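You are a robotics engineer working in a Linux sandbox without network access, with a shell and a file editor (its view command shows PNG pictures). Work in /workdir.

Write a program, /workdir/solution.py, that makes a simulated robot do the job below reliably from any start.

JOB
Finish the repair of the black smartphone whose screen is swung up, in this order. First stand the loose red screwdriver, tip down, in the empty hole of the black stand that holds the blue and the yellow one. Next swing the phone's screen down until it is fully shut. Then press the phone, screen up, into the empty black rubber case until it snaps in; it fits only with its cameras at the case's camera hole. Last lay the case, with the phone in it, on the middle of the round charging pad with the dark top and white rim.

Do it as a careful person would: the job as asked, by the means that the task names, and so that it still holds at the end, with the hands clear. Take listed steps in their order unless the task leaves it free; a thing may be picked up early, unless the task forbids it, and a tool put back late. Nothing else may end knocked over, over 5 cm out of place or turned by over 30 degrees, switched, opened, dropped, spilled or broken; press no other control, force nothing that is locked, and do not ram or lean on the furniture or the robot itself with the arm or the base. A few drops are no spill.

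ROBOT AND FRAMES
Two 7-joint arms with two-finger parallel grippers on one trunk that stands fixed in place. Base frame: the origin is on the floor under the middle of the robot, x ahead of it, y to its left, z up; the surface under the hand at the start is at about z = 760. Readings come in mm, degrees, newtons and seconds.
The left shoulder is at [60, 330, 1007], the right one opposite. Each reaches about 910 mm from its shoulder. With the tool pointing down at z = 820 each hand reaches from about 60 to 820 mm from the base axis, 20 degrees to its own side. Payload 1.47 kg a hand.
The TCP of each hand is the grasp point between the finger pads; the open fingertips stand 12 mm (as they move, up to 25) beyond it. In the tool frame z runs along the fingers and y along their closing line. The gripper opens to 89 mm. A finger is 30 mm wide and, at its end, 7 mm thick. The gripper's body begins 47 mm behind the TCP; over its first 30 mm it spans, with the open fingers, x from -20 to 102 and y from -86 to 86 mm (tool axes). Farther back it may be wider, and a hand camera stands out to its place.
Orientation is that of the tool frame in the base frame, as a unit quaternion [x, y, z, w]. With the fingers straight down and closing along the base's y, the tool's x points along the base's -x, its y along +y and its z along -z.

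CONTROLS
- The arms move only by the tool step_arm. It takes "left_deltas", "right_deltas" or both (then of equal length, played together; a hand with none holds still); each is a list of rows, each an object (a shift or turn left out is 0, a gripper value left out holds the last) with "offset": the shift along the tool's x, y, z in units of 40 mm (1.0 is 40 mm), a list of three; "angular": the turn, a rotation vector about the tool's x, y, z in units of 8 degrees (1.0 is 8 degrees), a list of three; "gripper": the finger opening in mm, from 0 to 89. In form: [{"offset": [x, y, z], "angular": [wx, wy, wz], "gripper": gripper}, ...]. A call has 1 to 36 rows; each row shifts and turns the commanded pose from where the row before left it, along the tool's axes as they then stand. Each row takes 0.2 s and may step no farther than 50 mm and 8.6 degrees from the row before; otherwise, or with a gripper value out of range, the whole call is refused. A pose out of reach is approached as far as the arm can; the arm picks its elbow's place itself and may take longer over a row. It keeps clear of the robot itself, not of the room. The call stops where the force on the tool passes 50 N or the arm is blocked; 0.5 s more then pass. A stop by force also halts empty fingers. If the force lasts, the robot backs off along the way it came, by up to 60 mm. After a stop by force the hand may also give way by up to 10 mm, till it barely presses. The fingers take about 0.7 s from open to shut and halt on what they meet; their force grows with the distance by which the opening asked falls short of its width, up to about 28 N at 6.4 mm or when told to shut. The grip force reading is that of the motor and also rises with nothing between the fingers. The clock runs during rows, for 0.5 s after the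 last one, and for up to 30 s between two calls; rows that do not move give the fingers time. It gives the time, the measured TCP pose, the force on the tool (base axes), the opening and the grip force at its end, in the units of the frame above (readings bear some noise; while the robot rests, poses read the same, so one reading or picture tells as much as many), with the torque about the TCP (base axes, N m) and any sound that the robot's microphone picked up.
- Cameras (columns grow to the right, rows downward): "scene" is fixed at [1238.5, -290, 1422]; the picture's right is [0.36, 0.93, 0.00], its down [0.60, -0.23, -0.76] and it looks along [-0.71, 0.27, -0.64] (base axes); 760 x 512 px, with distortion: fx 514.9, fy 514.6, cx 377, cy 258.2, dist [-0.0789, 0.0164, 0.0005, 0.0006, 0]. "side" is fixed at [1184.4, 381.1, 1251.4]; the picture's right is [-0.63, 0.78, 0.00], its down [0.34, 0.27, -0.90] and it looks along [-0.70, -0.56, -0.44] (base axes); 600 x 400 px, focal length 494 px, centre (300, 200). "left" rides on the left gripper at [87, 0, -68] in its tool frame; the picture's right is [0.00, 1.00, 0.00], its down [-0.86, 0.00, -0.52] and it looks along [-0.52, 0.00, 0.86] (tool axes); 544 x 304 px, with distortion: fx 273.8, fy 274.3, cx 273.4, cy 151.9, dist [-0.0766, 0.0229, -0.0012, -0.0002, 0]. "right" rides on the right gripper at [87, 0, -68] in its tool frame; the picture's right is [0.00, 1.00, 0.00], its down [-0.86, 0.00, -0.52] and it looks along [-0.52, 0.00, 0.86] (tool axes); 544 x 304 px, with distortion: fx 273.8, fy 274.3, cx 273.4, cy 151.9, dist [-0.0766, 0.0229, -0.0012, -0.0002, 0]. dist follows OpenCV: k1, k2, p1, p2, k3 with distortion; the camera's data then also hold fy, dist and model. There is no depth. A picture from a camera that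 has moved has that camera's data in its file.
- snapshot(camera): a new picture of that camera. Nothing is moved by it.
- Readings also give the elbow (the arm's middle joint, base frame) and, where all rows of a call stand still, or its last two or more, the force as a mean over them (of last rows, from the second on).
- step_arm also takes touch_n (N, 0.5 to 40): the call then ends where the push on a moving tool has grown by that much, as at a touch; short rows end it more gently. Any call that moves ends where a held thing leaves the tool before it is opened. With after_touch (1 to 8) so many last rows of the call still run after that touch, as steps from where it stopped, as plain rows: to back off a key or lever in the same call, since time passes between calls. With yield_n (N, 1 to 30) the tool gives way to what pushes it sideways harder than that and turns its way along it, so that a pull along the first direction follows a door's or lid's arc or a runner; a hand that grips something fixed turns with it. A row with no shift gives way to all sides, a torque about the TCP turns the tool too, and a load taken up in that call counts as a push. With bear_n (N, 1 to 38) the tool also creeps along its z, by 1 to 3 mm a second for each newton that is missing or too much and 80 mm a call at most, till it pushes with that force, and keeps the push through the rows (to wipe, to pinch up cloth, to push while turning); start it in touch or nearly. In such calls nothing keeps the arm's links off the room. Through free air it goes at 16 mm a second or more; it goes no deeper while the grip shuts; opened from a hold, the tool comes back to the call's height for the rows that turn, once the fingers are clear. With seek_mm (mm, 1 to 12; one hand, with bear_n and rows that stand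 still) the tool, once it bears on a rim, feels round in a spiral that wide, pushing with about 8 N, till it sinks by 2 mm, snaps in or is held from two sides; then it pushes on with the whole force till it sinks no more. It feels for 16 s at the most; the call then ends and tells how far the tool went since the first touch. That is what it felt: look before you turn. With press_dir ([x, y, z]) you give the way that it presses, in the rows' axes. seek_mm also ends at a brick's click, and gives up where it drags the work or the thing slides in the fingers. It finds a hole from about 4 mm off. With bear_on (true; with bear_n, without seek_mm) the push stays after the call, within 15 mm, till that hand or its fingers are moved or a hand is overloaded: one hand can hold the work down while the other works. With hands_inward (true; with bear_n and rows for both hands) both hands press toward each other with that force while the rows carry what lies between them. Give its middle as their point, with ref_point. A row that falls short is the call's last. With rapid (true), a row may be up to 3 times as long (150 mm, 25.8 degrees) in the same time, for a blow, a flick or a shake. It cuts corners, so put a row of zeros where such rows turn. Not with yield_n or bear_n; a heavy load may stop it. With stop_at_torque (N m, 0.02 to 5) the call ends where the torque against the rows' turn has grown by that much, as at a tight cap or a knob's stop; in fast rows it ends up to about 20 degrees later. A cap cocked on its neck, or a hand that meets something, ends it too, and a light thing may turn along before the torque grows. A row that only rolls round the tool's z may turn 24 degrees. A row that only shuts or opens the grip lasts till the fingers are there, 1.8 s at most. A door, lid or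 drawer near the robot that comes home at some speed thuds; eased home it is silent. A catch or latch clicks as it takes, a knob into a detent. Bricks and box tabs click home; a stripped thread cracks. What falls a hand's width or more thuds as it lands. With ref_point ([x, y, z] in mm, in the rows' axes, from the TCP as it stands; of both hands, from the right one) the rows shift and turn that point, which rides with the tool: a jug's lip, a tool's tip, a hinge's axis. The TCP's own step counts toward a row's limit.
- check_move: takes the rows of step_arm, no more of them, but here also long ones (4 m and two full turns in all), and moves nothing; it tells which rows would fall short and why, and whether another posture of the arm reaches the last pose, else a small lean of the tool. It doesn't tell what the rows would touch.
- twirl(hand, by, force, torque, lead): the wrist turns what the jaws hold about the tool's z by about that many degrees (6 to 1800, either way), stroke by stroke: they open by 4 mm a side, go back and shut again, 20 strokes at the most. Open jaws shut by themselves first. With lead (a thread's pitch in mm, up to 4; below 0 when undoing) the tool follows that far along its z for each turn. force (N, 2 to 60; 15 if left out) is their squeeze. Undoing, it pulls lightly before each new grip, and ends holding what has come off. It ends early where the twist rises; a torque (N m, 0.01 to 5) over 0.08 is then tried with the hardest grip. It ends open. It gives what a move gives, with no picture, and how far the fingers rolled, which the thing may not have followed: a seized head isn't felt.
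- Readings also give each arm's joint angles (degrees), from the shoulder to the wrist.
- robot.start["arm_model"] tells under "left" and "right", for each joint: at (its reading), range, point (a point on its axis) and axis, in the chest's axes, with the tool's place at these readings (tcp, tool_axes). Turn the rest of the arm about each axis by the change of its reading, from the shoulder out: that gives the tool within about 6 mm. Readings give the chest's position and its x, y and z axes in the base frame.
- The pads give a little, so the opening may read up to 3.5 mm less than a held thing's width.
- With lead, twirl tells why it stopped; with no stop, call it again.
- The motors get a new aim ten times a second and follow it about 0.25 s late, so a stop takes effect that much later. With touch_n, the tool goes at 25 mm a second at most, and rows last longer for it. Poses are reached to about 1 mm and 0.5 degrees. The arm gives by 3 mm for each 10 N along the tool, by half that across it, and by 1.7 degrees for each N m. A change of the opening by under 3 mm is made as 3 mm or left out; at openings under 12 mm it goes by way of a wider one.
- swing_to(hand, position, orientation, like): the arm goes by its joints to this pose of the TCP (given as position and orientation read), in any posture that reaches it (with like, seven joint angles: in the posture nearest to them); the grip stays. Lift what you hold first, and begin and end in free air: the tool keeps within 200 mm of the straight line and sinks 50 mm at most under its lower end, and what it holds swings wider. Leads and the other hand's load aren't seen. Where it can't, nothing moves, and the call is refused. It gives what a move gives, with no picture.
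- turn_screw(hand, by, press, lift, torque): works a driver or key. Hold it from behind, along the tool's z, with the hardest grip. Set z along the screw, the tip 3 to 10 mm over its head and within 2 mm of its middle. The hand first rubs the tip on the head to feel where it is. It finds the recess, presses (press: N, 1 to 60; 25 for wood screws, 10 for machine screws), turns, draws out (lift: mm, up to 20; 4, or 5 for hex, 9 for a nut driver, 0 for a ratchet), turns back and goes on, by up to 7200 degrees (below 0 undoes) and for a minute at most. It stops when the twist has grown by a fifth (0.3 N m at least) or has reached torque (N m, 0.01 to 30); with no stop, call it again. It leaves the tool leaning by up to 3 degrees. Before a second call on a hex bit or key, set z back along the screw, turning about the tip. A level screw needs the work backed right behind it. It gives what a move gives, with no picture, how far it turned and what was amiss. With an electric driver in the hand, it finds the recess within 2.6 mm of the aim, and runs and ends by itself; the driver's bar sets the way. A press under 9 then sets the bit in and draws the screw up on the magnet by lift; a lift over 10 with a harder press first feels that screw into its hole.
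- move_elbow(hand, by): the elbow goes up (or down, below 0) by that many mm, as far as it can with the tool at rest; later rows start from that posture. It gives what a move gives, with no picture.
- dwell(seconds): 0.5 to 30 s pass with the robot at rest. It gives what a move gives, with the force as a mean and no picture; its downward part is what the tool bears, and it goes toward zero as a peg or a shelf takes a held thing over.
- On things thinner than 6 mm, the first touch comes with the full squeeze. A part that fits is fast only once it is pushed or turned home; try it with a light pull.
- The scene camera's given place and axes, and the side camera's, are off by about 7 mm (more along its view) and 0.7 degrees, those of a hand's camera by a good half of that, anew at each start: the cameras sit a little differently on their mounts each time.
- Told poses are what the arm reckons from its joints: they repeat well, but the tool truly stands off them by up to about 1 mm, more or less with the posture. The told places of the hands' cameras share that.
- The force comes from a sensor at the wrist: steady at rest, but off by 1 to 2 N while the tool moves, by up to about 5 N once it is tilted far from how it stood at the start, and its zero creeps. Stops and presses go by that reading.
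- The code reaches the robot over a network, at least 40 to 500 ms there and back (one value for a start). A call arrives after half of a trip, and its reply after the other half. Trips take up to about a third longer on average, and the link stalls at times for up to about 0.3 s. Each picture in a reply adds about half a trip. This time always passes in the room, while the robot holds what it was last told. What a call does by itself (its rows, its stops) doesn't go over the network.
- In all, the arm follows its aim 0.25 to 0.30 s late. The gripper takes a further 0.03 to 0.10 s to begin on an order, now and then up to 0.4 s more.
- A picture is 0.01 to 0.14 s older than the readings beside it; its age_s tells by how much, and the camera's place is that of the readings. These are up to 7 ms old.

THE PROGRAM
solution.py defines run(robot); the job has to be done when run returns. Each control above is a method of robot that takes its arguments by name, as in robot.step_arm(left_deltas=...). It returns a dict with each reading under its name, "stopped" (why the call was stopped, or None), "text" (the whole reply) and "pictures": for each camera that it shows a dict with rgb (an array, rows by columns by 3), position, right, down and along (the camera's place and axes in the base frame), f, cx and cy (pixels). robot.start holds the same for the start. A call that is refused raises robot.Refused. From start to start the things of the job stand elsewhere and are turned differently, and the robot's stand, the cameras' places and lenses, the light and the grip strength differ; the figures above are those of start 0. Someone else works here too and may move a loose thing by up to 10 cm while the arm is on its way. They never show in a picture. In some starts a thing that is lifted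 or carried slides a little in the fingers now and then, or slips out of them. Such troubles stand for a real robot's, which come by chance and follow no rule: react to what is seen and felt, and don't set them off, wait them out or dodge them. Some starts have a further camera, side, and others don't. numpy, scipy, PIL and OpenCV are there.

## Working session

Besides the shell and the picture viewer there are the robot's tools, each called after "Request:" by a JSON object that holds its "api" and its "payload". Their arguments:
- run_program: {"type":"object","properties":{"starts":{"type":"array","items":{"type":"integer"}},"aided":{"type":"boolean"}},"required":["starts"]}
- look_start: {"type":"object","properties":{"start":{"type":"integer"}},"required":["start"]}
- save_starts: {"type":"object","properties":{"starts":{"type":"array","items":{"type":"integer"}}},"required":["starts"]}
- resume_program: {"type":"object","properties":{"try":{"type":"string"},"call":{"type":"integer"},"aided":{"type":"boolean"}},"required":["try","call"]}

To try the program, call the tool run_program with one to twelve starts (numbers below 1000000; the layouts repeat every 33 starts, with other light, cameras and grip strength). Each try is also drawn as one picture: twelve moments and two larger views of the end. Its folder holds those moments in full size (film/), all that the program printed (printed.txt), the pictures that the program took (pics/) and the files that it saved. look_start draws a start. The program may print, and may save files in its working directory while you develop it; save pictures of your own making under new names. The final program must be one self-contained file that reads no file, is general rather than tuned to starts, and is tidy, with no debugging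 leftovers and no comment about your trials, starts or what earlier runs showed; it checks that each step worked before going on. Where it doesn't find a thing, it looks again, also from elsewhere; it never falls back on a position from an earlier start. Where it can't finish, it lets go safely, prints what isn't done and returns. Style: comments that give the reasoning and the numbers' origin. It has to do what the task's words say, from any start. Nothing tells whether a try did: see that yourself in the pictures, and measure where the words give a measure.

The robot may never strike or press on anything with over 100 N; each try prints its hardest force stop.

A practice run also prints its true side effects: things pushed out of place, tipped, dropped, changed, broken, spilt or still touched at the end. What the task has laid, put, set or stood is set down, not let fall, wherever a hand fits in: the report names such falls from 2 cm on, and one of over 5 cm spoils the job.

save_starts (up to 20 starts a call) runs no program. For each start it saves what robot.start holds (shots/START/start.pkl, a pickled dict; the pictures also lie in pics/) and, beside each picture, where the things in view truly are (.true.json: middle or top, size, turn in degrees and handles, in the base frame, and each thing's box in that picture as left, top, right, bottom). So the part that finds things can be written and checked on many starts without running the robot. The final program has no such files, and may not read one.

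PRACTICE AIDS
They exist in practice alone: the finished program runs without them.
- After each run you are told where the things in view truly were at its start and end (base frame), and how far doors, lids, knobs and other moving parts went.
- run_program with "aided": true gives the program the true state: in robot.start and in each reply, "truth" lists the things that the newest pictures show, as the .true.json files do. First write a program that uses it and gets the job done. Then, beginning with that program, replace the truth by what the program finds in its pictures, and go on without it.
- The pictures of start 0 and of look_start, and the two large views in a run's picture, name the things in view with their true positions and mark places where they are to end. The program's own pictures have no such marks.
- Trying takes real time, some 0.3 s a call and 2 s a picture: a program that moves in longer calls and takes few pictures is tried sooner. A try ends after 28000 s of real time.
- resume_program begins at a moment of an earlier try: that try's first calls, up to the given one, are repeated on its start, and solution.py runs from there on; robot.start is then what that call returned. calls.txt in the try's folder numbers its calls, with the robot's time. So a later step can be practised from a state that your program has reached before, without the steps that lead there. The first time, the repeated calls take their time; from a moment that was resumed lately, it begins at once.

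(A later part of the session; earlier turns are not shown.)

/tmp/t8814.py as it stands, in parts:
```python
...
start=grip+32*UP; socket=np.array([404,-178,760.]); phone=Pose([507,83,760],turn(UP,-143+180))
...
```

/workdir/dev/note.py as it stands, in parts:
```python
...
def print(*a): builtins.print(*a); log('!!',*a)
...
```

```bash
cd /workdir && cat fin/b.py
```

```text
# ----------------------------------------------------------------------------------------------------------------------
# What the things look like
# ----------------------------------------------------------------------------------------------------------------------

# At that height, a shade is stronger in the band "more" than in the band "less". Bands are distances from the box's
# border; "full" is the contrast that counts as a perfect answer.
Test = collections.namedtuple("Test", "shade height box more less full", defaults=[1])
INSIDE, AROUND = (-99, -1), (2, 8)


class Model:
    """A thing's looks in its own frame, which has its origin under the thing's middle and x along its length.

    tests find it among the clutter. Its outline, across which the tone rises, then gives its exact pose. enough is
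    the rating from which it counts as found, well under that of a clear view. After period degrees it looks the
    same again. tall is a box and the height up to which the thing hides its own outline there. size is given for
    what is picked up.
    """

    def __init__(self, name, tests, outline, tone, enough=0.0, period=360, tall=None, size=(0, 0, 0)):
        self.name, self.tests, self.outline, self.tone = name, tests, outline, tone
        self.enough, self.period, self.tall = enough, period, tall
        self.width, self.thickness = size[1:]
        self.hull = np.array(list(itertools.product((-1, 1), (-1, 1), (0, 2)))) * size / 2


# The case is 152 x 78 x 10 mm, with its camera hole toward +x. The hole shows the bench, which tells the empty case
# from the other black slabs about, and its two ends apart.
CASE_BOX, CASE_HOLE = Box(-76, 76, -39, 39, 14), Box(42, 67, -33, -7.5, 6)
CASE = Model(
    "case",
    [Test(dark, 5, CASE_BOX, (-12, -2), AROUND), Test(dark, 5, CASE_BOX, INSIDE, AROUND),
     Test(dark, 2, CASE_HOLE, (1.5, 6), (-99, -3))],
    np.r_[CASE_BOX.rim(1.5, 9), CASE_HOLE.rim(0.5, 1.3, inward=True)], unblackness, enough=0.2)
CASED_PHONE = Model(
    "phone in its case", CASE.tests[:2], CASE_BOX.rim(1.5, 9), unblackness,
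    enough=0.28, period=180, size=(152, 78, 10))

# The phone is 146 x 72 x 8 mm, with its cameras toward +x and the screen hinged along its -y side. While it is open,
# its bright frame and three metal plates inside show which end is which; once it is shut, that has to be remembered.
PHONE_BOX = Box(-73, 73, -36, 36, 11.5)
PLATES = [Box(-66, -51, 4, 29), Box(-38, -25, -29, -13), Box(46, 69, -29, -4)]
OPEN_PHONE = Model(
    "open phone",
    [*(Test(light, 5, plate, INSIDE, (1, 4)) for plate in PLATES),
     Test(light, 5, PHONE_BOX, (-2, 0.5), AROUND), Test(dark, 5, PHONE_BOX, (-7, -3), (-1.5, 0.5))],
    np.concatenate([plate.rim(5, 5, inward=True) for plate in PLATES] + [Box(-71, 71, -34, 34, 10).rim(6, 6)]),
    brightness, enough=0.1, tall=(Box(-73, 73, -46, -35), 80))
SHUT_PHONE = Model(
    "shut phone", [Test(dark, 5, PHONE_BOX, (-12, -3), AROUND), Test(dark, 5, PHONE_BOX, INSIDE, AROUND)],
    PHONE_BOX.rim(7, 7), unblackness, enough=0.28, period=180, size=(146, 72, 8))


def handle_outline():
    """The two sides of the screwdriver's waisted handle, and its two ends."""
    along = np.arange(-22, 54, 2.5)
    radius = np.interp(along, [-23, 0, 15, 38, 55], [6, 6, 5, 5, 5.8])
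    sides = [edges(np.c_[along, side * radius], np.tile([0, side], (len(along), 1)), 6, 6) for side in (-1, 1)]
    ends = [edges(np.c_[[x] * 5, np.linspace(-1, 1, 5)], np.tile([np.sign(x), 0], (5, 1)), 6 - end, 6 + end)
            for x, end in ((-33, 2.5), (55, 5))]
    return np.concatenate(sides + ends)


# The screwdriver is 110 mm long: a bright blade of 22 mm toward -x and a red handle 12 mm thick. Both ends of the
# handle are tested by themselves so that a shorter red thing doesn't pass.
DRIVER_TIP = np.array([-55.0, 0.0, 6.0])
DRIVER = Model(
    "red screwdriver",
    [Test(red, 6, Box(-33, 55, -5.5, 5.5, 2), INSIDE, AROUND), Test(red, 6, Box(35, 55, -5, 5), INSIDE, AROUND),
     Test(red, 6, Box(-33, -13, -5, 5), INSIDE, AROUND), Test(light, 6, Box(-54, -35, -2.5, 2.5), INSIDE, (1, 5))],
    handle_outline(), lambda rgb: -redness(rgb), enough=0.24, size=(110, 12, 12))

# The stand is a plate of 90 x 44 x 4 mm with three tubes, 14 mm wide inside and 42 high. The blue and the yellow
# handle rise from them, but cover only a few hundredths of the area over the tubes.
STAND_BOX = Box(-45, 45, -22, 22, 5)
SOCKETS = np.array([[-28.5, 0, 0], [0, 0, 0], [28.5, 0, 0]])
STAND = Model(
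    "screwdriver stand",
    [Test(dark, 4, STAND_BOX, INSIDE, AROUND), Test(dark, 4, STAND_BOX, (-5, -1), (1, 5)),
     *(Test(colour, 80, Box(-36, 36, -8, 8, 8), (-99, 0), (30, 40), 0.03) for colour in (blue, yellow))],
    STAND_BOX.rim(0.5, 4), unblackness, enough=0.2, period=180, tall=(Box(-40, 40, -11.5, 11.5), 41))

# The pad is 10 mm high, with a dark top 79 mm across in a white rim of 90. Only that rim shows beside the case.
PAD_HEIGHT = 10
PAD_TOP = Box(-39.5, 39.5, -39.5, 39.5, 39.5)
PAD = Model(
    "charging pad", [Test(light, PAD_HEIGHT, PAD_TOP, (1, 6), less) for less in ((-8, -2), (-35, -8), (10, 16))],
    PAD_TOP.rim(PAD_HEIGHT, PAD_HEIGHT), whiteness, enough=0.16, period=1)
PAD_RIM = Model("charging pad", [], Box(-45, 45, -45, 45, 45).rim(3, 9), lambda rgb: -whiteness(rgb), period=1)


# ----------------------------------------------------------------------------------------------------------------------
# Finding things
# ----------------------------------------------------------------------------------------------------------------------

# How freely a fit may move a pose: along x, y, z, about them, and by how many pixels blur may swell the outline.
LYING = np.array([20, 20, 0.02, 0.02, 0.02, 20, 1])
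PROPPED = np.array([20, 20, 10, 5, 5, 20, 0.5])  # with one end on something


def contrast(test, shades, distance, step):
    """A test's answer, from 0.01 to 1, at every spot of a map of (shade, seen). Bands hardly seen give none."""
    means, shares = [], []
    for inner, outer in (test.more, test.less):
        band = ramp(distance - inner, -step / 2, step / 2) - ramp(distance - outer, -step / 2, step / 2)
        sums = cv2.filter2D(shades, -1, (band / band.sum()).astype(np.float32))
        means.append(sums[..., 0] / np.maximum(sums[..., 1], 1e-3))
        shares.append(sums[..., 1])
    return np.clip((means[0] - means[1]) * ramp(np.minimum(*shares), 0, 0.4) / test.full, 0.01, 1)


def search(model, views, centre, half, step=2.0, count=3, yaws=None):
    """Slide and turn the model over the top view and return the best few (score, pose), well apart.

    The score is the tests' geometric mean, so that every one of them has to answer.
    """
    plane = grid(centre, np.add(half, 90), step, centre[2])  # no model reaches further than 90 mm from its middle
    spots = grid((0, 0), step * (88 // step), step, 0)
    tops = {height: top_view(views, plane + height * UP) for height in {test.height for test in model.tests}}
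    maps = []
    for test in model.tests:
        colour, seen = tops[test.height]
        maps.append(np.dstack([test.shade(colour) * seen, seen]).astype(np.float32))
    yaws = np.arange(0, model.period, 4) if yaws is None else yaws
    scores = [np.prod([contrast(test, shades, test.box.distance(spots @ turn(UP, yaw)), step)
                       for test, shades in zip(model.tests, maps)], axis=0) for yaw in yaws]
    best, which = np.max(scores, 0) ** (1 / len(maps)), np.argmax(scores, 0)
    best[(np.abs(plane[..., :2] - centre[:2]) > half).any(-1)] = -1
    found = []
    for _ in range(count):
        at = np.unravel_index(best.argmax(), best.shape)
        found.append((float(best[at]), Pose(plane[at], turn(UP, yaws[which[at]]))))
        best[np.linalg.norm(plane - plane[at], axis=2) < np.min(half) / 4] = -1
    return found


def measure_edges(model, view, tone, pose, reach, swell):
    """Look for the outline within that reach of where the pose puts it.

    For each of its points in view this gives how a change of the pose shifts it (columns as in LYING), how far off
    the edge lies, and by how much the tone rises there from pixel to pixel.
    """
    spots, low, high = model.outline[:, :2], model.outline[:, 2], model.outline[:, 3]
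    normals = np.c_[model.outline[:, 4:], np.zeros(len(spots))]
    eye = pose.local(view.camera.p)
    facing = ((eye[:2] - spots) * normals[:, :2]).sum(1) > 0
    points = np.c_[spots, np.where(facing, low, high)]
    ray = points - eye
    pixel = np.linalg.norm(ray, axis=1) / view.focal[0]

    # The edge is the steepest rise along the normal, the nearer the better; the middle of its upper half places it.
    offsets = np.linspace(-reach, reach, 41)
    lines = points[:, None] + normals[:, None] * (offsets + swell * pixel[:, None])[..., None]
    values, seen = view.colours(pose.point(lines), tone)
    slope = ndimage.gaussian_filter1d(values, 2.0, axis=1, order=1, mode="nearest") / (offsets[1] - offsets[0])
    peak = (slope * (1 - 0.5 * (offsets / reach) ** 2)).argmax(1)
    steepest = slope[np.arange(len(peak)), peak]
    weight = np.maximum(slope - 0.5 * steepest[:, None], 1e-9) * (np.abs(np.arange(41) - peak[:, None]) <= 10)

    use = seen.all(1)
    if model.tall:
        box, top = model.tall
        climb = np.linspace(0, 1, 12)[:, None] * (top - points[:, 2]) / ray[:, 2]
        use &= (points[:, 2] > top) | (box.distance(points + climb[..., None] * ray) > 0).all(0)
    pull = normals - np.outer((normals * ray).sum(1) / ray[:, 2], UP)  # seen at a slant, a rise looks like a shift
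    effects = np.c_[pull, np.radians(np.cross(points, pull)), pixel]
    return effects[use], (weight @ offsets / weight.sum(1))[use], (steepest * pixel)[use]


def fit(model, views, pose, slack=LYING, reaches=(5, 3, 1.5, 1.5)):
    """Move the pose till the outline lies on the edges in the views, looking less far each time.

    Returns the pose and its support: the share of the outline with a sharp edge within 0.8 mm, about a pixel.
    """
    tones = [model.tone(cv2.GaussianBlur(view.rgb, None, 0.7)) for view in views]
    moved = np.zeros(7)
    for reach in reaches:
        measures = [measure_edges(model, view, tone, pose, reach, moved[6]) for view, tone in zip(views, tones)]
        effects, gaps, rises = map(np.concatenate, zip(*measures))
        sharp = ramp(rises, 2, 8)  # grain alone makes a rise of about 2
        change = np.zeros(7)
        for _ in range(6):  # least squares, weighted anew so that the edges of other things drop out
            weighted = effects.T * (sharp / (1 + ((gaps - effects @ change) / (reach / 4)) ** 2))
            change = np.linalg.solve(weighted @ effects + np.diag(slack ** -2.0), weighted @ gaps - moved / slack ** 2)
        moved += change
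        pose = pose * Pose(change[:3], spin(change[3:6]))
    return pose, float(np.sum(sharp * (np.abs(gaps - effects @ change) < 0.8)) / max(len(gaps), 20))


def same_way_round(model, pose, before):
    """Of a symmetric thing's two poses, the one nearer to how it lay before."""
    flipped = model.period == 180 and abs(wrap(pose.yaw - before.yaw)) > 90
    return Pose(pose.p, pose.R @ turn(UP, 180 * flipped))


def recognise(model, views, near):
    """The thing's best pose within 115 mm of a guess (it may have been moved by 100), and a rating from 0 to 1."""
    candidates = search(model, views, near.p, 115, count=2)
    if model is DRIVER:
        # It is so thin that the views don't agree on it at the wrong height, and it may lie on the clutter.
        for lift in (8, 16):
            candidates += search(model, views, near.at_height(TABLE + lift).p, 115, count=1)
    elif model.width:
        # Next to another black thing the tests answer weakly, so the guess and its surroundings get a fit as well.
        candidates += search(model, views, near.p + 6 * UP, 45, yaws=near.yaw + np.arange(-28, 29, 4))
        candidates.append((0.25, near))
    results = []
    for score, rough in candidates:
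        rough = same_way_round(model, rough, near)
        pose, support = fit(model, views, rough.at_height(TABLE if model is DRIVER else near.p[2]))
        if model.width:
            propped, better = fit(model, views, rough.at_least(TABLE + 7), PROPPED, (8, 5, 3, 1.5, 1.5))
            if better > support + 0.04 and TABLE - 5 < propped.p[2] < TABLE + 30:
                pose, support = propped, better
        # The edge of any long red thing supports the handle's outline, so its tests have to be clear by themselves.
        doubtful = model is DRIVER and score <= 0.45
        results.append((pose, 0.0 if doubtful else score * support ** 2))
    note('recognise', model, max(results, key=lambda result: result[1])[0], len(views), max(r[1] for r in results))
    return max(results, key=lambda result: result[1])


class Bench:
    """The two hands, and what is known about the things so far."""

    # Where the left hand looks from in a survey, as x, y, z over HIGH, yaw and pitch; the right hand mirrors it.
    # The views overlap from different sides, as the calibration needs. Later surveys are shifted and turned.
    OUTLOOKS = ((310, 330, 0, -130, -10), (420, 220, 25, -90, 0), (490, 200, 25, -15, 25), (400, 200, 25, 20, 10),
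                (440, 200, -40, 90, 0))
    SHIFTS = ((0, 0, 0), (60, -70, 35), (-40, 80, -35))

    def __init__(self, robot):
        readings, sounds = dict(robot.start), []
        self.hands = [Hand(robot, name, readings, sounds) for name in SIDE]
        self.first_views = [View(robot.start["pictures"][hand.name], hand) for hand in self.hands]
        self.surveys = []  # the views of each survey
        self.close_views = []  # those of the last close look
        self.poses = {}  # where each model was last seen or left
        self.attempt = 0  # how often the present step has been begun before
        self.rods = None  # the stand's three feet and the tops of the three screwdrivers in it
        self.bare_spot = None  # a pose at which the screwdriver has room to be gripped
        self.ways = None  # onto the pad
        self.way = None  # the one taken, with its hold
        self.untidy = None  # points where things of unknown height stand about the pad

    def make_room(self, hand):
        for other in self.hands:
            if other is not hand:
                other.park()

    def hands_near(self, point):
        return sorted(self.hands, key=lambda hand: apart(point, hand.shoulder))

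    def survey(self):
        """Look over all that the arms reach, and calibrate the cameras on it."""
        views = [] if self.surveys else list(self.first_views)
        shift_x, shift_y, twist = self.SHIFTS[len(self.surveys) % len(self.SHIFTS)]
        for hand in self.hands:
            if self.surveys:
                self.make_room(hand)
            side = SIDE[hand.name]
            for x, y, z, yaw, pitch in self.OUTLOOKS:
                if hand.travel(Pose([x + shift_x, (y + shift_y) * side, HIGH + z], tool((yaw + twist) * side, pitch))):
                    views.append(hand.look())
            hand.calibrate(views)
            hand.park()
        self.surveys.append(views)
        return views

    def look_closely(self, point, twist):
        """Two views of a point by one camera, if possible from sides 120 degrees apart, so that errors cancel."""
        for hand in self.hands_near(point):
            self.make_room(hand)
            outward, views = bearing(point - hand.shoulder) + twist, []
            nearer = 1 if wrap(hand.pose.yaw - outward) > 0 else -1
            for yaw, pitch in ((60, 20), (-60, 20), (0, 10), (130, 0), (-130, 0)):
                view = hand.look_at(point, outward + nearer * yaw, pitch)
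                views += [view] if view else []
                if len(views) == 2:
                    hand.calibrate(views)
                    return views
        return []

    def inspect(self, model, guess, hidden=None, twist=0):
        """Look closely at a guess and return the thing's pose, or None. hidden are the corners of a look-alike."""
        before = self.poses.get(model)
        for _ in range(2):
            self.close_views = self.look_closely(guess.p, twist)
            if not self.close_views:
                return None
            pose, rating = recognise(model, [view.without(hidden) for view in self.close_views], guess)
            expected = before and apart(pose.p, before.p) < 25 and abs(wrap(pose.yaw - before.yaw)) < 15
            if rating < model.enough * (0.6 if expected else 1):  # where it is expected, less evidence will do
                return None
            if apart(pose.p, guess.p) < 40:
                break
            guess = pose  # seen near the pictures' border: look again, straight at it
        self.poses[model] = same_way_round(model, pose, before or pose)
        return self.poses[model]

    def guesses(self, model, hidden):
        """Places worth a close look: where the thing just was, then the best in old surveys, then in new ones."""
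        known = self.poses.get(model)
        if known:
            yield from (known, known)  # the second look comes from other sides
            centre, half, surveys = known.at_height(TABLE).p, 200, []
        else:
            centre, half, surveys = np.array([540, 0, TABLE]), (300, 700), list(self.surveys)
        fresh = (self.survey() for _ in range(min(2, 6 - len(self.surveys))))  # two at a time, six in all
        for views in itertools.chain(surveys, fresh):
            views = [view.without(hidden) for view in views]
            ranked = []
            for score, pose in search(model, views, centre, half, 2.5, count=8):
                views.sort(key=lambda view: (not view.colours([[pose.p]])[1].all(), apart(view.camera.p, pose.p)))
                ranked.append((score * fit(model, views[:3], pose)[1] ** 2, pose))
                note('guess', model, pose, round(score, 2), round(ranked[-1][0], 2))
            ranked.sort(key=lambda entry: -entry[0])
            least = max(model.enough / 3, ranked[0][0] / 2)  # from afar a thing rates lower
            yield from (pose for rating, pose in ranked
                        if rating > least and (not known or apart(pose.p, centre) < half))

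    def find(self, model, hidden=None):
        for guess, twist in zip(self.guesses(model, hidden), itertools.cycle((0, 35, -35))):
            pose = self.inspect(model, guess, hidden, twist)
            if pose:
                return pose
        raise Trouble(f"the {model.name} is nowhere to be seen")

    def choose(self, options):
        """Take a hand to the first pose of the cheapest (cost, option, poses) that an arm can go through.

        Returns the hand and the option. Repeated attempts begin further down among the nearly as cheap ones, so
        as not to fail in the same way again.
        """
        ranked = [(cost + hand.strain(poses), hand, option, poses)
                  for cost, option, poses in options for hand in self.hands]
        ranked = sorted((entry for entry in ranked if entry[0] < np.inf), key=lambda entry: entry[0])[:24]
        skip = self.attempt // 2 % max(sum(entry[0] < ranked[0][0] + 8 for entry in ranked), 1)
        for _, hand, option, poses in ranked[skip:] + ranked[:skip]:
            self.make_room(hand)
            note('choose', None, None, hand.name, _)
            if hand.travel(*poses):
                return hand, option
        raise Trouble("neither arm reaches")

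    def close_in(self, hand, model, hover, hidden=None):
        """Measure a thing again from the hand's hover(pose) over it, where the picture is finest.

        This also shows whether somebody has moved it while the arm was on its way.
        """
        for _ in range(3):
            before = self.poses[model]
            pose, support = fit(model, [hand.look().without(hidden)], before)
            note('close_in', model, pose, round(support, 2))
            if support < 0.5 or apart(pose.p, before.p) > 6:
                raise Trouble(f"the {model.name} is not where it was")
            self.poses[model] = pose
            if apart(pose.p, before.p) < 2.5:
                return pose
            hand.go(hover(pose))
        raise Trouble(f"the {model.name} doesn't lie still")
```

```bash
cd /workdir && cat fin/d.py; cat dev/note.py; cat dev/x_rel.py; cat dev/x_probe.py
```

```text
# ----------------------------------------------------------------------------------------------------------------------
# Step 4: the case onto the pad
# ----------------------------------------------------------------------------------------------------------------------

CORD_RADIUS = 2.5

# A way onto the pad, in the case's own axes. The case, turned to yaw and held at x = grip, travels at that height,
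# comes down back mm behind and aside mm beside its place, and slides there. That place is off mm beside the middle.
Way = collections.namedtuple("Way", "cost yaw grip off back aside height")


def trace_cord(views, top):
    """Points of the pad's cord, which is stiff and may arch over the pad's top.

    Each view marks thin lines that are darker than their sides and as dark as the pad. The cord lies at the height
    where the views agree on such a line.
    """
    lines = []
    for view in views:
        tone = np.log(unblackness(cv2.GaussianBlur(view.rgb, None, 0.7)) + 10)
        sides = cv2.morphologyEx(tone, cv2.MORPH_CLOSE, cv2.getStructuringElement(cv2.MORPH_ELLIPSE, (11, 11)))
        black = np.median(view.colours(grid(top, 24, 3.0, top[2]), tone)[0])
        line = ramp(sides - tone, 0.1, 0.3) * ramp(black - tone, -0.15, 0.1)
        lines.append(cv2.GaussianBlur(line.astype(np.float32), None, 1.2))

    plane, heights, agreement = grid(top, 140, 1.0, top[2]), np.arange(-8, 45, 1.0), []
    for height in heights:
        line, seen = map(np.array, zip(*(view.colours(plane + height * UP, image)
                                         for view, image in zip(views, lines))))
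        mean = np.where(seen, line + 0.02, 1).prod(0) ** (1 / np.maximum(seen.sum(0), 1))
        agreement.append(mean * (seen.sum(0) >= min(3, len(views))))
    agreement = ndimage.gaussian_filter(np.array(agreement), 1.0)
    best, height = agreement.max(0), heights[agreement.argmax(0)]

    # Keep the crest, where it is high enough to meet the case, and of that the runs too long to be chance.
    crest = (best > 0.45) & (best > 0.93 * cv2.dilate(best, np.ones((3, 3)))) & (height > -2)
    points = (plane + height[..., None] * UP)[crest]
    if not len(points):
        return points
    points = points[np.unique(points // CORD_RADIUS, axis=0, return_index=True)[1]]
    runs = connected_components(cdist(points, points) < 2 * CORD_RADIUS)[1]
    return points[[np.ptp(points[runs == run], axis=0).max() > 12 for run in runs]]


def trace_blocks(views, top):
    """Borders of black blocks, such as the plug, that all views show 18 mm over the pad; put at the case's height."""
    plane = grid(top, 200, 2.0, top[2] + 18)
    shade, seen = map(np.array, zip(*(view.colours(plane, dark(view.rgb)) for view in views)))
    solid = (np.where(seen, shade, 1).min(0) > 0.4) & (seen.sum(0) >= min(3, len(views)))
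    solid = ndimage.binary_opening(solid & (np.linalg.norm(plane - top, axis=2) > 55), np.ones((6, 6)))
    return plane[solid & ~ndimage.binary_erosion(solid)][::2] - 13 * UP


def trace_clutter(views, top):
    """Points, 6 mm apart, where the bench round the pad isn't bare: the views show edges there."""
    plane = grid(top, 280, 2.0, TABLE)
    rough, count = 0, 0
    for view in views:
        colour, seen = view.colours(plane)
        seen = cv2.erode(seen.astype(np.uint8), np.ones((7, 7)))
        edge = cv2.morphologyEx(cv2.GaussianBlur(colour, None, 0.8), cv2.MORPH_GRADIENT, np.ones((5, 5))).max(2)
        rough, count = rough + seen * ramp(edge, 15, 40), count + seen
    # What no view shows comes out at 0.5, as untidy.
    rough = (rough + 0.1) / (count + 0.2) * (np.linalg.norm(plane - top, axis=2) > 55)
    return plane[::3, ::3][rough[::3, ::3] > 0.4]


def intrusions(obstacles, places):
    """How far, in mm, obstacles reach into the room needed at each place: by the case as it comes down, by the
    case as it slides, passing under what is higher than it, and by the fingers. Coming down needs most margin."""
    relative = obstacles - places[:, :, None]
    beside, over = CASE_BOX.distance(relative), obstacles[:, 2] - CASED_PHONE.thickness - 1
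    under = np.where(over > 0, np.hypot(np.maximum(beside, 0), over), np.maximum(beside, 2.5 * over))
    relative[..., 1] = np.abs(relative[..., 1]) - np.maximum(obstacles[:, 2], 0) / 5  # fingers spread upward
    fingers = Box(-15, 15, 30, 48).distance(relative)
    return [np.maximum(margin + CORD_RADIUS - room.min(2, initial=99), 0)
            for margin, room in ((3.5, beside), (1.5, under), (2.5, fingers))]


def ways_onto_pad(obstacles, untidy):
    """The best way onto the pad for each 30 degrees of yaw. Points are taken from the middle of the pad's top.

    A cord that is pushed drags the pad along, and one under the case tilts it. So a way is charged most for
    intrusions, and a little for all that departs from plainly setting the case down, held at its middle.
    """
    places = grid((-81, 0), (81, 39), 3.0, 0)  # the pad's middle has the index (54, 13)
    height = np.clip(obstacles[:, 2].max(initial=0) + PAD_HEIGHT + 7, 42, 60)
    ways = []
    for yaw in range(0, 360, 6):
        local, floor = obstacles @ turn(UP, yaw), untidy @ turn(UP, yaw)
        coming_down, sliding, gripping = intrusions(local[Box(-190, 76, -90, 90).distance(local) < 10], places)
        for back, aside in itertools.product((0, 30, 60, 84, 108), (0, -15, 15, -30, 30)):
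            swept = Box(-76 - back, 76, min(aside, 0) - 39, max(aside, 0) + 39, 14)
            effort = np.hypot(back, 2 * aside) / 50 + np.sum(swept.distance(floor) < 10) / 80
            share = np.linspace(1, 0, 1 + int(max(back, abs(aside)) / 3))
            for off, grip in itertools.product(range(-9, 10, 3), (-9, -18, -27, -39, -51)):
                i = np.round(54 - share * back / 3).astype(int)
                j = np.round(13 + (off + share * aside) / 3).astype(int)
                landing = 4 * coming_down[i[0], j[0]] + 2 * gripping[i[0] + grip // 3, j[0]]
                rubbing = np.sum(sliding[i, j] / 2 + gripping[i + grip // 3, j])
                cost = landing + rubbing + effort + 0.4 * abs(off) + 0.05 * off ** 2 + (grip / 28) ** 2
                ways.append(Way(cost, yaw, grip, off, back, aside, height))
    return [min(way for way in ways if way.yaw // 30 == sector) for sector in range(12)]


def study_pad(bench):
    """Find the pad, look at it from three more sides, and work out the ways onto it."""
    pad = bench.find(PAD)
    views, top = list(bench.close_views), pad.p + PAD_HEIGHT * UP
    hand = bench.hands_near(top)[0]
    bench.make_room(hand)
    for yaw in (125, 0, -125):
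        view = hand.look_at(top, bearing(top - hand.shoulder) + yaw, 0)
        views += [view] if view else []
    pad = bench.poses[PAD] = fit(PAD, views, pad)[0]
    top = pad.p + PAD_HEIGHT * UP
    untidy = trace_clutter(views, top)
    bench.ways = ways_onto_pad(np.r_[trace_cord(views, top), trace_blocks(views, top)] - top, untidy - top)
    bench.untidy = untidy[np.linalg.norm(untidy - top, axis=1) > 165]  # nearer things are traced, or flat


def on_pad(pad, yaw, along, across, height=PAD_HEIGHT):
    """The case's pose at that yaw, shifted from the pad's middle along its own axes."""
    return Pose(pad.p + turn(UP, yaw) @ [along, across, height], turn(UP, yaw))


def slide_home(bench, hand, home):
    """Bring the held case to its place, 1.5 mm clear so as not to drag the pad, then set it down and let go."""
    if apart(hand.held.p, home.p) > 3:
        height = max(hand.held.p[2], home.p[2]) + 1.5
        hand.go(hand.placing(hand.held.level(height)), step=5, angle=2)
        hand.touch(hand.placing(home.at_height(height)), 4, step=4)
        note('slid', CASED_PHONE, hand.held, hand.held.p - home.p, hand.read('force'))
        hand.touch(hand.pose.at_height(hand.placing(home).p[2] - 1), 2.5, step=1)
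    bench.poses[CASED_PHONE] = hand.held.level(home.p[2])
    hand.release()
    hand.go(hand.pose + 60 * UP, step=15)


def peek_at_pad(bench, hand):
    """Check, past the held case, that the pad is still there, and whether the case has drooped in the fingers."""
    pad, view = bench.poses[PAD], hand.look(past_load=False)
    seen, support = fit(PAD, [view.without(hand.held.point(CASED_PHONE.hull))], pad)
    note('peek', PAD, seen, support, seen.p - pad.p)
    if support < 0.4 or apart(seen.p, pad.p) > 5:
        bench.ways = None
        raise Trouble("the pad is not where it was")
    held, support = fit(CASED_PHONE, [view], hand.held, np.array([20, 1, 3, 0.02, 6, 1, 0.3]), (10, 6, 3, 1.5, 1.5))
    note('droop', CASED_PHONE, held, held.tilt, support)
    if support > 0.8 and held.tilt > 2.3:  # one picture tells the tilt to about 2 degrees
        hand.load_pose = hand.pose.inverse() * held


def carry_to_pad(bench, case):
    pad, options = bench.poses[PAD], []
    for way, flip in itertools.product(bench.ways, (0, 180)):
        hold = flat_hold(CASED_PHONE, flip, way.grip)
        entry, home = on_pad(pad, way.yaw, -way.back, way.off + way.aside), on_pad(pad, way.yaw, 0, way.off)
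        # On the way the case halts 80 mm to one side, with the pad before the camera.
        peeks = [on_pad(pad, way.yaw, -25 * hold.R[0, 0] - way.grip, aside, way.height) for aside in (-80, 80)]
        peek = max(peeks, key=lambda pose: min(room_by_stand(bench, pose, hold), 20) * 20 - apart(pose.p, case.p))
        # What stands further off may be tall, like a bottle, so being low near it is charged as well.
        low = [(CASE_BOX, peek), (CASE_BOX, entry), *((box, entry * hold) for box in HAND_OUTLINE)]
        risk = np.sum(np.min([box.distance(pose.local(bench.untidy)) for box, pose in low], axis=0) < 15) / 6
        goals = [peek, entry.at_height(peek.p[2]), entry, home]
        options += [(way.cost + risk + cost, (way, hold, route), poses)
                    for cost, route, poses in flat_routes(bench, case, hold, TABLE + 42, goals)]
    hand, (way, hold, (start, via, peek, above, entry, home)) = bench.choose(options)
    note('way', None, None, [round(float(x), 1) for x in way], round(hold.yaw), hand.name, [start, via, peek, above, home], hold)
    bench.way = way, hold
    pick_flat(bench, hand, CASED_PHONE, hold)
    hand.go(hand.placing(start), step=10)
    hand.go(hand.placing(via), hand.placing(peek), **CARRYING)
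    peek_at_pad(bench, hand)
    hand.go(hand.placing(above), step=25)
    hand.touch(hand.placing(entry + -0.5 * UP), 2.5, step=3)
    note('down', CASED_PHONE, hand.held, hand.held.p - entry.p, hand.read('force'))
    slide_home(bench, hand, home)


def shift_on_pad(bench, case):
    """Take a case that lies partly on the pad to its place without lifting it, as the cord may be over it."""
    way, hold = bench.way
    home = on_pad(bench.poses[PAD], way.yaw, 0, way.off)
    hand, _ = bench.choose([(0, None, [case * hold + 70 * UP, case * hold, home * hold])])
    pick_flat(bench, hand, CASED_PHONE, hold)
    slide_home(bench, hand, home)


def lies_on_middle(bench, case, within):
    """Whether the last close look shows the case flat, near the pad's middle, and the green charging sign on it.

    The pad may have shifted under it, so it is measured again by the strips of its rim that show beside the case.
    """
    views = [view.without(case.point(CASED_PHONE.hull)) for view in bench.close_views]
    guesses = [Pose(p, np.eye(3)).at_height(TABLE) for p in case.point(grid((0, 0), (24, 8), 8.0, 0)).reshape(-1, 3)]
    pad, support = max((fit(PAD_RIM, views, guess, reaches=(6, 3, 1.5, 1.5)) for guess in guesses),
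                       key=lambda result: result[1])
    if support > 0.7:
        bench.poses[PAD] = pad
    screen = case.point(grid((0, 0), 22, 1.0, CASED_PHONE.thickness))
    sign = max(green(view.colours(screen)[0]).sum() for view in views)  # in square mm; the whole sign has 260
    note('laid', CASED_PHONE, case, case.tilt, 'green', sign)
    note('pad', PAD, pad, support, case.local(pad.p))
    return sign > 60 and apart(case.p, bench.poses[PAD].p) < within and case.tilt < 5


def lay_on_pad(bench):
    if not bench.ways:
        study_pad(bench)
    case = bench.find(CASED_PHONE)
    within = 14  # the 9 mm that a way may give to the cord, and 5 for the pad's shifting and for measuring
    partly_on = bench.way and CASE_BOX.distance(case.local(bench.poses[PAD].p)) < 36
    if not partly_on or bench.attempt == 3:  # where shifting has failed twice, another way is tried
        carry_to_pad(bench, case)
    elif lies_on_middle(bench, case, within):
        return
    else:
        shift_on_pad(bench, case)
        within = 18  # what is left now is the cord's doing, and more pushing would only move the pad
    if not lies_on_middle(bench, bench.find(CASED_PHONE), within):
        raise Trouble("the case isn't flat on the middle of the pad")


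# ----------------------------------------------------------------------------------------------------------------------
# The job
# ----------------------------------------------------------------------------------------------------------------------

STEPS = [("stand the red screwdriver in its hole", stand_driver), ("shut the phone's screen", shut_screen),
         ("press the phone into its case", case_phone), ("lay the case on the charging pad", lay_on_pad)]
ATTEMPTS = 10


def let_go(bench):
    """Set down what is held, keep its place for the next look, and lift both hands clear."""
    for hand in bench.hands:
        if hand.holds:
            try:
                hand.put_back()
            except Trouble:
                if hand.holds:  # the way back is barred: straight down onto whatever is there
                    hand.move([hand.pose.at_height(TABLE + 10)], step=3, touch_n=3)
        if hand.load:
            bench.poses[hand.load] = hand.held.level()
            hand.release()
        hand.rise(CRUISE)


def accomplish(robot, bench, name, step):
    """Begin a step again and again till it has worked; False if it never does."""
    for attempt in range(ATTEMPTS):
        bench.attempt = attempt
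        try:
            step(bench)
            return True
        except (Trouble, robot.Refused, ValueError) as trouble:  # the last where pictures give nothing to measure
            print(f"Trying to {name}: {trouble}.")
            let_go(bench)
    return False


def run(robot):
    bench = Bench(robot)
    for number, (name, step) in enumerate(STEPS):
        if not accomplish(robot, bench, name, step):
            print("Not done: " + "; ".join(undone for undone, _ in STEPS[number:]) + ".")
            break
    for hand in bench.hands:
        hand.park()

import builtins, pickle, time
np.set_printoptions(precision=1, suppress=True, linewidth=200)
_log=open('log.txt','w'); _T={}; _S={'t':0,'n':0}
def log(*a): builtins.print('t%.0f #%d'%(_S['t'],_S['n']),*a,file=_log,flush=True)
def print(*a): builtins.print(*a); log('!!',*a)
_NAMES={'case':('black phone case',180),'phone in its case':('black phone case',180),'open phone':('black smartphone',180),'shut phone':('black smartphone',180),'red screwdriver':('red precision screwdriver',-90),'screwdriver stand':('black driver stand',90),'charging pad':('charging pad',0)}
def note(tag,model,pose,*a):
    s=''
    if tag=='way':
        *a,route,hold=a; t=_T.get('black driver stand')
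        if t:
            R=turn(UP,t['yaw']+135); b=np.array(t['centre'],float)+R@[367,50,0]; L=path(route[0],route[1:],[0]*9,10,5)
            a+=['bottle',min(CASE_BOX.distance(p.local(b)) for p in L)-25,min(box.distance((p*hold).local(b)) for p in L for box in HAND_OUTLINE)-25]
    if model is not None:
        n,dy=_NAMES[model.name]; t=_T.get(n); s='%s %s yaw %.1f'%(model.name,pose.p,pose.yaw)
        if t:
            c=np.array(t.get('centre',t.get('top')),float); mid=pose.point([0,0,6 if model is DRIVER else 3])
            s+=' ERR %s %.1f tilt %s/%.0f'%(mid-c,(pose.yaw-t['yaw']-dy+model.period/2)%model.period-model.period/2,t.get('tilt'),np.degrees(np.arcsin(np.clip(pose.R[2,0],-1,1))))
    log(tag,s,*[round(x,2) if isinstance(x,float) else x for x in a])
class _Spy:
    def __init__(s,robot): s.r=robot; s.start=robot.start; s.Refused=robot.Refused; s.see(robot.start)
    def see(s,r):
        _S['t']=r.get('t',_S['t'])
        for t in r.get('truth') or []: _T[t['name']]=t
    def __getattr__(s,n):
        def f(**k):
            _S['n']+=1
            try: r=getattr(s.r,n)(**k)
            except s.r.Refused as e: log('   refused',n,k.get('hand'),np.array(k.get('position',0)),str(e)[:90]); raise
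            s.see(r)
            if n=='snapshot': _S['pic']=r['pictures'][k['camera']]
            if n=='check_move' and any('short' in x for x in r): log('   short',list(k)[0],r['text'][:110].replace('\n',' '))
            if r.get('stopped') and 'as much as was asked' not in r['stopped']: log('   STOP',r['stopped'][:100])
            for kk in r:
                if n!='check_move' and 'out of reach' in kk: log('   REACH',n,len(k.get('left_deltas') or k.get('right_deltas') or []),str(r[kk])[:110])
            if r.get('heard'): log('   heard',r['heard'])
            if n in('swing_to','step_arm'):
                h=k.get('hand') or ('left' if 'left_deltas' in k else 'right'); q=np.array(r[h+'_joint angles'])
                if abs(q[2])>45 or abs(q[4])>70 or q[5]<10 or abs(q[6])>170: log('   posture',n,h,np.array(r[h+'_position']),q.round())
            return r
        return f
_views=[]
_look=Hand.look
def _mylook(self,past_load=True):
    v=_look(self,past_load); _views.append(dict(pic=_S['pic'],n=_S['n'],hand=self.name,p=self.pose.p,R=self.pose.R,w=self.opening,cam=(self.camera.p,self.camera.R),load=self.load and self.load.name,grip=self.load and (self.load_pose.p,self.load_pose.R),truth={k:_T[k] for k,_ in _NAMES.values() if k in _T},q=self.read('joint angles')))
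    return v
Hand.look=_mylook
_run=run
def run(robot):
    t=time.time()
    try: _run(_Spy(robot))
    finally:
        pickle.dump(_views,open('views.pkl','wb')); log('end, real %.0f s'%(time.time()-t))
def run(robot):
    robot=_Spy(robot)
    name=max(SIDE,key=lambda n:-robot.start[n+'_grip_width'])
    h=Hand.__new__(Hand); h.robot=robot; h.name=name; h.readings=dict(robot.start); h.sounds=[]; h.shoulder=np.array([60,330*SIDE[name],1007.]); h.load=None; h.trail=[]
    def show(tag):
        h.take(robot.snapshot(camera=name)); t=_T['red precision screwdriver']; log(tag,t['centre'],t.get('tilt'),t['yaw'],h.pose.p,h.opening,h.read('force'),_T['black driver stand']['centre'],_T['black driver stand']['yaw'])
    show('start')
    st=_T['black driver stand']; stand=Pose(st['centre'],turn(UP,st['yaw']+90)); c=np.array(_T['red precision screwdriver']['centre'])
    socket=min(stand.point(SOCKETS),key=lambda p:apart(p,c))
    lean_into_corner(h,stand,socket); show('leaned')
    h.release(); show('released')
    h.go(backed_off(h.pose),step=20); show('away')
def _show(hand,tag):
    hand.take(hand.robot.snapshot(camera=hand.name)); t=_T.get('red precision screwdriver'); s=_T.get('front driver stand hole')
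    c=np.array(t['centre'],float)
    log('PROBE',tag,t['centre'],'tilt',t.get('tilt'),'in tool',hand.pose.local(c),'planned',hand.load_pose.point([0,0,6]),'w',hand.opening,hand.load_width,hand.read('force'))
_lean=lean_into_corner
def lean_into_corner(hand,stand,socket):
    _show(hand,'before'); _lean(hand,stand,socket); _show(hand,'leaned')
_rel=Hand.release
def _r(self):
    d=self.load is DRIVER; _rel(self)
    if d: _show(self,'released')
Hand.release=_r
_wd=watch_driver
def watch_driver(hand):
    _show(hand,'over'); _wd(hand)
```

```bash
cd /workdir && ls runs/066_start210; cat runs/066_start210/printed.txt; cut -c1-200 runs/066_start210/calls.txt | head -270
```

```text
calls.txt
film
film.png
pics
printed.txt
solution.py
Trying to stand the red screwdriver in its hole: the red screwdriver slipped out of the fingers.
Trying to stand the red screwdriver in its hole: the red screwdriver is not where it was.
Trying to press the phone into its case: the shut phone slipped out of the fingers.
1 2.1 s swing_to
2 2.4 s snapshot
3 4.7 s swing_to
4 4.9 s snapshot
5 7.5 s swing_to
6 7.8 s snapshot
7 9.8 s swing_to
8 10.1 s snapshot
9 12.5 s swing_to
10 12.8 s snapshot
11 17.6 s swing_to
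12 19.7 s swing_to
13 20.0 s snapshot
14 22.1 s swing_to
15 22.3 s snapshot
16 24.9 s swing_to
17 25.3 s snapshot
18 27.2 s swing_to
19 27.5 s snapshot
20 29.9 s swing_to
21 30.2 s snapshot
22 35.1 s swing_to
23 44.9 s swing_to
24 45.2 s snapshot
25 49.6 s swing_to
26 49.9 s snapshot
27 70.5 s swing_to
28 73.6 s swing_to
29 73.9 s snapshot
30 78.1 s swing_to
31 78.4 s snapshot
32 97.1 s swing_to
33 97.3 s snapshot
34 101.5 s swing_to
35 101.8 s snapshot
36 118.3 s swing_to
37 118.5 s check_move
38 120.0 s step_arm
39 121.4 s step_arm
40 121.6 s snapshot
41 122.9 s step_arm
42 123.3 s snapshot
43 124.4 s step_arm
44 124.7 s snapshot
45 128.2 s step_arm
46 129.4 s step_arm
47 131.1 s step_arm
48 132.3 s step_arm
49 133.8 s step_arm
50 135.8 s swing_to
51 139.1 s swing_to
52 139.3 s snapshot
53 143.7 s swing_to
54 143.9 s snapshot
55 149.0 s swing_to
56 151.9 s swing_to
57 153.5 s step_arm
58 153.8 s snapshot
59 157.9 s swing_to
60 158.3 s snapshot
61 173.3 s swing_to
62 173.6 s check_move
63 175.1 s step_arm
64 176.6 s step_arm
65 176.9 s snapshot
66 178.1 s step_arm
67 178.3 s snapshot
68 180.0 s step_arm
69 182.1 s swing_to
70 185.1 s swing_to
71 185.4 s snapshot
72 189.7 s swing_to
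73 190.0 s snapshot
74 194.8 s swing_to
75 198.6 s swing_to
76 200.0 s step_arm
77 200.2 s snapshot
78 204.4 s swing_to
79 204.7 s snapshot
80 220.4 s swing_to
81 220.7 s check_move
82 222.3 s step_arm
83 223.7 s step_arm
84 223.9 s snapshot
85 225.1 s step_arm
86 225.3 s snapshot
87 226.4 s step_arm
88 226.7 s snapshot
89 230.1 s step_arm
90 231.5 s step_arm
91 233.9 s step_arm
92 234.2 s check_move
93 234.5 s check_move
94 239.3 s step_arm
95 239.6 s check_move
96 247.3 s step_arm
97 247.6 s snapshot
98 248.7 s step_arm
99 251.3 s step_arm
100 252.4 s step_arm
101 255.2 s step_arm
102 258.3 s step_arm
103 258.6 s snapshot
104 260.5 s step_arm
105 262.1 s step_arm
106 263.4 s step_arm
107 265.0 s step_arm
108 266.6 s step_arm
109 269.6 s swing_to
110 272.6 s swing_to
111 272.9 s snapshot
112 277.2 s swing_to
113 277.5 s snapshot
114 283.0 s swing_to
115 286.1 s swing_to
116 287.8 s step_arm
117 288.0 s snapshot
118 292.4 s swing_to
119 292.7 s snapshot
120 302.4 s swing_to
121 302.8 s check_move
122 304.0 s step_arm
123 305.6 s step_arm
124 305.8 s snapshot
125 308.2 s step_arm
126 314.2 s step_arm
127 315.2 s step_arm
128 317.4 s step_arm
129 318.4 s step_arm
130 330.0 s step_arm
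131 331.5 s swing_to
132 333.3 s step_arm
133 333.5 s snapshot
134 337.8 s swing_to
135 338.1 s snapshot
136 344.6 s swing_to
137 344.9 s snapshot
138 349.1 s swing_to
139 349.5 s snapshot
140 353.0 s swing_to
141 353.3 s check_move
142 354.7 s step_arm
143 355.8 s step_arm
144 356.1 s snapshot
145 357.9 s step_arm
146 359.3 s step_arm
147 363.2 s step_arm
148 364.3 s step_arm
149 368.1 s step_arm
150 369.1 s step_arm
151 372.8 s step_arm
152 373.9 s step_arm
153 375.9 s step_arm
154 377.1 s step_arm
155 377.4 s snapshot
156 378.6 s step_arm
157 380.8 s step_arm
158 382.8 s step_arm
159 384.4 s step_arm
160 387.6 s step_arm
161 387.9 s snapshot
162 389.6 s step_arm
163 389.8 s snapshot
164 390.3 s snapshot
165 392.5 s step_arm
166 393.9 s step_arm
167 395.6 s step_arm
168 398.1 s swing_to
169 399.6 s step_arm
170 399.9 s snapshot
171 404.2 s swing_to
172 404.5 s snapshot
173 409.3 s swing_to
174 409.6 s check_move
175 411.0 s step_arm
176 412.0 s step_arm
177 412.3 s snapshot
178 414.1 s step_arm
179 415.4 s step_arm
180 419.4 s step_arm
181 420.7 s step_arm
182 424.7 s step_arm
183 425.7 s step_arm
184 429.2 s step_arm
185 430.2 s step_arm
186 431.8 s step_arm
187 432.9 s step_arm
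188 433.1 s snapshot
189 434.2 s step_arm
190 436.5 s step_arm
191 438.4 s step_arm
192 440.1 s step_arm
193 441.3 s step_arm
194 441.6 s snapshot
195 443.3 s step_arm
196 443.6 s snapshot
197 444.1 s snapshot
198 446.0 s step_arm
199 447.0 s step_arm
200 448.1 s step_arm
201 449.1 s step_arm
202 450.1 s step_arm
203 452.2 s step_arm
204 453.4 s step_arm
205 454.6 s step_arm
206 456.0 s step_arm
207 457.0 s step_arm
208 460.4 s step_arm
209 461.4 s step_arm
210 463.8 s step_arm
211 466.2 s swing_to
212 469.2 s swing_to
213 469.4 s snapshot
214 473.5 s swing_to
215 473.8 s snapshot
216 477.4 s swing_to
217 477.7 s snapshot
218 481.2 s swing_to
219 481.5 s snapshot
220 484.9 s swing_to
221 485.1 s snapshot
222 496.0 s swing_to
223 499.1 s swing_to
224 500.7 s step_arm
225 501.0 s snapshot
226 505.2 s swing_to
227 505.5 s snapshot
228 510.3 s swing_to
229 513.7 s swing_to
230 514.0 s check_move
231 515.4 s step_arm
232 516.4 s step_arm
233 516.6 s snapshot
234 518.1 s step_arm
235 518.4 s snapshot
236 519.5 s step_arm
237 521.7 s step_arm
238 523.5 s step_arm
239 525.4 s step_arm
240 528.2 s step_arm
241 528.5 s snapshot
242 530.3 s step_arm
243 533.7 s step_arm
244 534.7 s step_arm
245 536.3 s step_arm
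246 537.7 s step_arm
247 538.9 s step_arm
248 540.8 s step_arm
249 542.2 s step_arm
250 543.9 s swing_to
251 544.2 s snapshot
252 548.2 s swing_to
253 548.4 s snapshot
254 554.4 s swing_to
```

```bash
cd /workdir && cat > solution.py <<'EOF'
def run(robot):
    print(robot.start.get("stopped"))
    print(robot.start["text"][:900])
EOF
```

```text
(no output)
```

Request:
{"api": "resume_program", "payload": {"try": "066_start210", "call": 165}}

```text
start 210: the program ran to its end; ended at 393 s after 0 calls; force stops 1, the hardest at 83 N; side effects: none; picture: runs/069_start210/film.png
truly, at the start (base frame, mm): red precision screwdriver middle [608.0, 241.0, 766.0], turned -135.0 degrees; front driver stand hole top [440.0, -143.0, 764.0], turned -135.0 degrees; phone screen middle [565.0, 88.0, 804.0], turned to 95.0 degrees (shut 0.0, open 115.0); black phone case middle [417.0, 28.0, 765.0], turned 138.0 degrees; charging pad top [640.0, -183.0, 770.0], turned 149.0 degrees; blue precision screwdriver middle [463.0, -163.0, 819.0], turned -135.0 degrees; yellow precision screwdriver middle [483.0, -182.0, 819.0], turned -135.0 degrees; black driver stand middle [460.0, -163.0, 781.0], turned -135.0 degrees; grey loudspeaker middle [544.0, -120.0, 763.0], turned -135.0 degrees; black speaker module middle [525.0, -51.0, 772.0], turned 163.0 degrees; clear zip bag middle [563.0, -130.0, 765.0], its own corners [[515.0, -77.0, 774.0], [493.0, -147.0, 767.0], [611.0, -183.0, 761.0], [633.0, -112.0, 762.0]], 100% lying open; red phone battery middle [521.0, -49.0, 768.0], turned -139.0 degrees; opened phone middle [528.0, -56.0, 767.0], turned -139.0 degrees; wireless charging pad cord middle [595.0, -213.0, 782.0]; case side button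 middle [412.0, -19.0, 765.0], slid to -0.0 (shut 0.0, open 1.0); black phone battery middle [535.0, 122.0, 763.0], turned -143.0 degrees
truly, at the end (base frame, mm): red precision screwdriver middle [438.0, -147.0, 819.0], turned -10.0 degrees; front driver stand hole top [438.0, -144.0, 764.0], turned -133.0 degrees; phone screen middle [395.0, 6.0, 776.0], turned to -0.0 degrees (shut 0.0, open 115.0); black phone case middle [415.0, 26.0, 765.0], turned 137.0 degrees; charging pad top [640.0, -183.0, 770.0], turned 149.0 degrees; black phone battery middle [398.0, 12.0, 771.0], turned 133.0 degrees; black smartphone middle [394.0, 5.0, 772.0], turned 133.0 degrees; battery connector middle [371.0, 3.0, 777.0], turned to 0.0 degrees (shut 0.0, open 45.0); screen connector middle [386.0, -13.0, 777.0], turned to 0.0 degrees (shut 0.0, open 45.0); red phone battery middle [521.0, -49.0, 768.0], turned -139.0 degrees; black speaker module middle [525.0, -51.0, 772.0], turned 163.0 degrees; flat screen pouch middle [529.0, -56.0, 762.0], turned -134.0 degrees; opened phone middle [528.0, -56.0, 767.0], turned -139.0 degrees; black driver stand middle [459.0, -163.0, 781.0], turned -133.0 degrees; blue precision screwdriver middle [462.0, -163.0, 819.0], turned -133.0 degrees; grey loudspeaker middle [544.0, -120.0, 763.0], turned -135.0 degrees
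truly, parts that move: phone screen turns from 0 (shut) to 115 (open) degrees: 95 at the start, -0 to 95 on the way, -0 at the end; case side button slides from 0 (shut) to 1 (open) mm: -0 at the start, -0 to -0 on the way, -0 at the end; battery connector turns from 0 (shut) to 45 (open) degrees: 0 at the start, 0 to 0 on the way, 0 at the end; screen connector turns from 0 (shut) to 45 (open) degrees: 0 at the start, 0 to 0 on the way, 0 at the end; right mouse button slides from 0 (shut) to 1 (open) mm: -0 at the start, -0 to -0 on the way, -0 at the end; left mouse button slides from 0 (shut) to 1 (open) mm: -0 at the start, -0 to -0 on the way, -0 at the end; mouse wheel turns from 0 (shut) to 360 (open) degrees: -0 at the start, -0 to -0 on the way, -0 at the end
stopped in row 4 (left hand): the force on the tool passed its limit at 83 N (the readings are from after the stop); the commanded pose is now the measured one
t: 392.5
left_position: [409.4, 30.0, 800.1]
left_orientation: [0.926, -0.377, -0.002, 0.01]
left_force: [-3.1, -1.8, 9.0]
left_ft_torque: [0.0, 0.22, -0.01]
left_grip_width: 38.8
left_grasp_force: 4.3
left_joint angles: [25.7, 14.2, 14.5, 130.4, -3.9, 35.7, -1.4]
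left_elbow: [164.0, 266.0, 1279.2]
right_position: [350.0, -450.0, 1090.2]
right_orientation: [1.0, -0.001, 0.001, -0.002]
right_force: [-0.8, -0.1, 0.1]
right_ft_torque: [0.0, -0.12, 0.02]
right_grip_width: 88.8
right_grasp_force: 0.0
right_joint angles: [-21.8, -31.7, -0.6, 125.8, -0.1, 85.9, -22.2]
right_elbow: [-41.8, -290.0, 1284.1]
left joints allow a turn about the tool's z of: [210.0, -220.0]
chest position: [-0.2, -0.1, 1006.9]
chest axes: [[1.0, 0.0, 0.0001], [0.0, 1.0, 0.0], [-0.0001, 0.0, 1.0]]
stops so far: 1, the hardest at 83 N
stopped in row 4 (left hand): the force on the tool passed its limit at 83 N (the read
```

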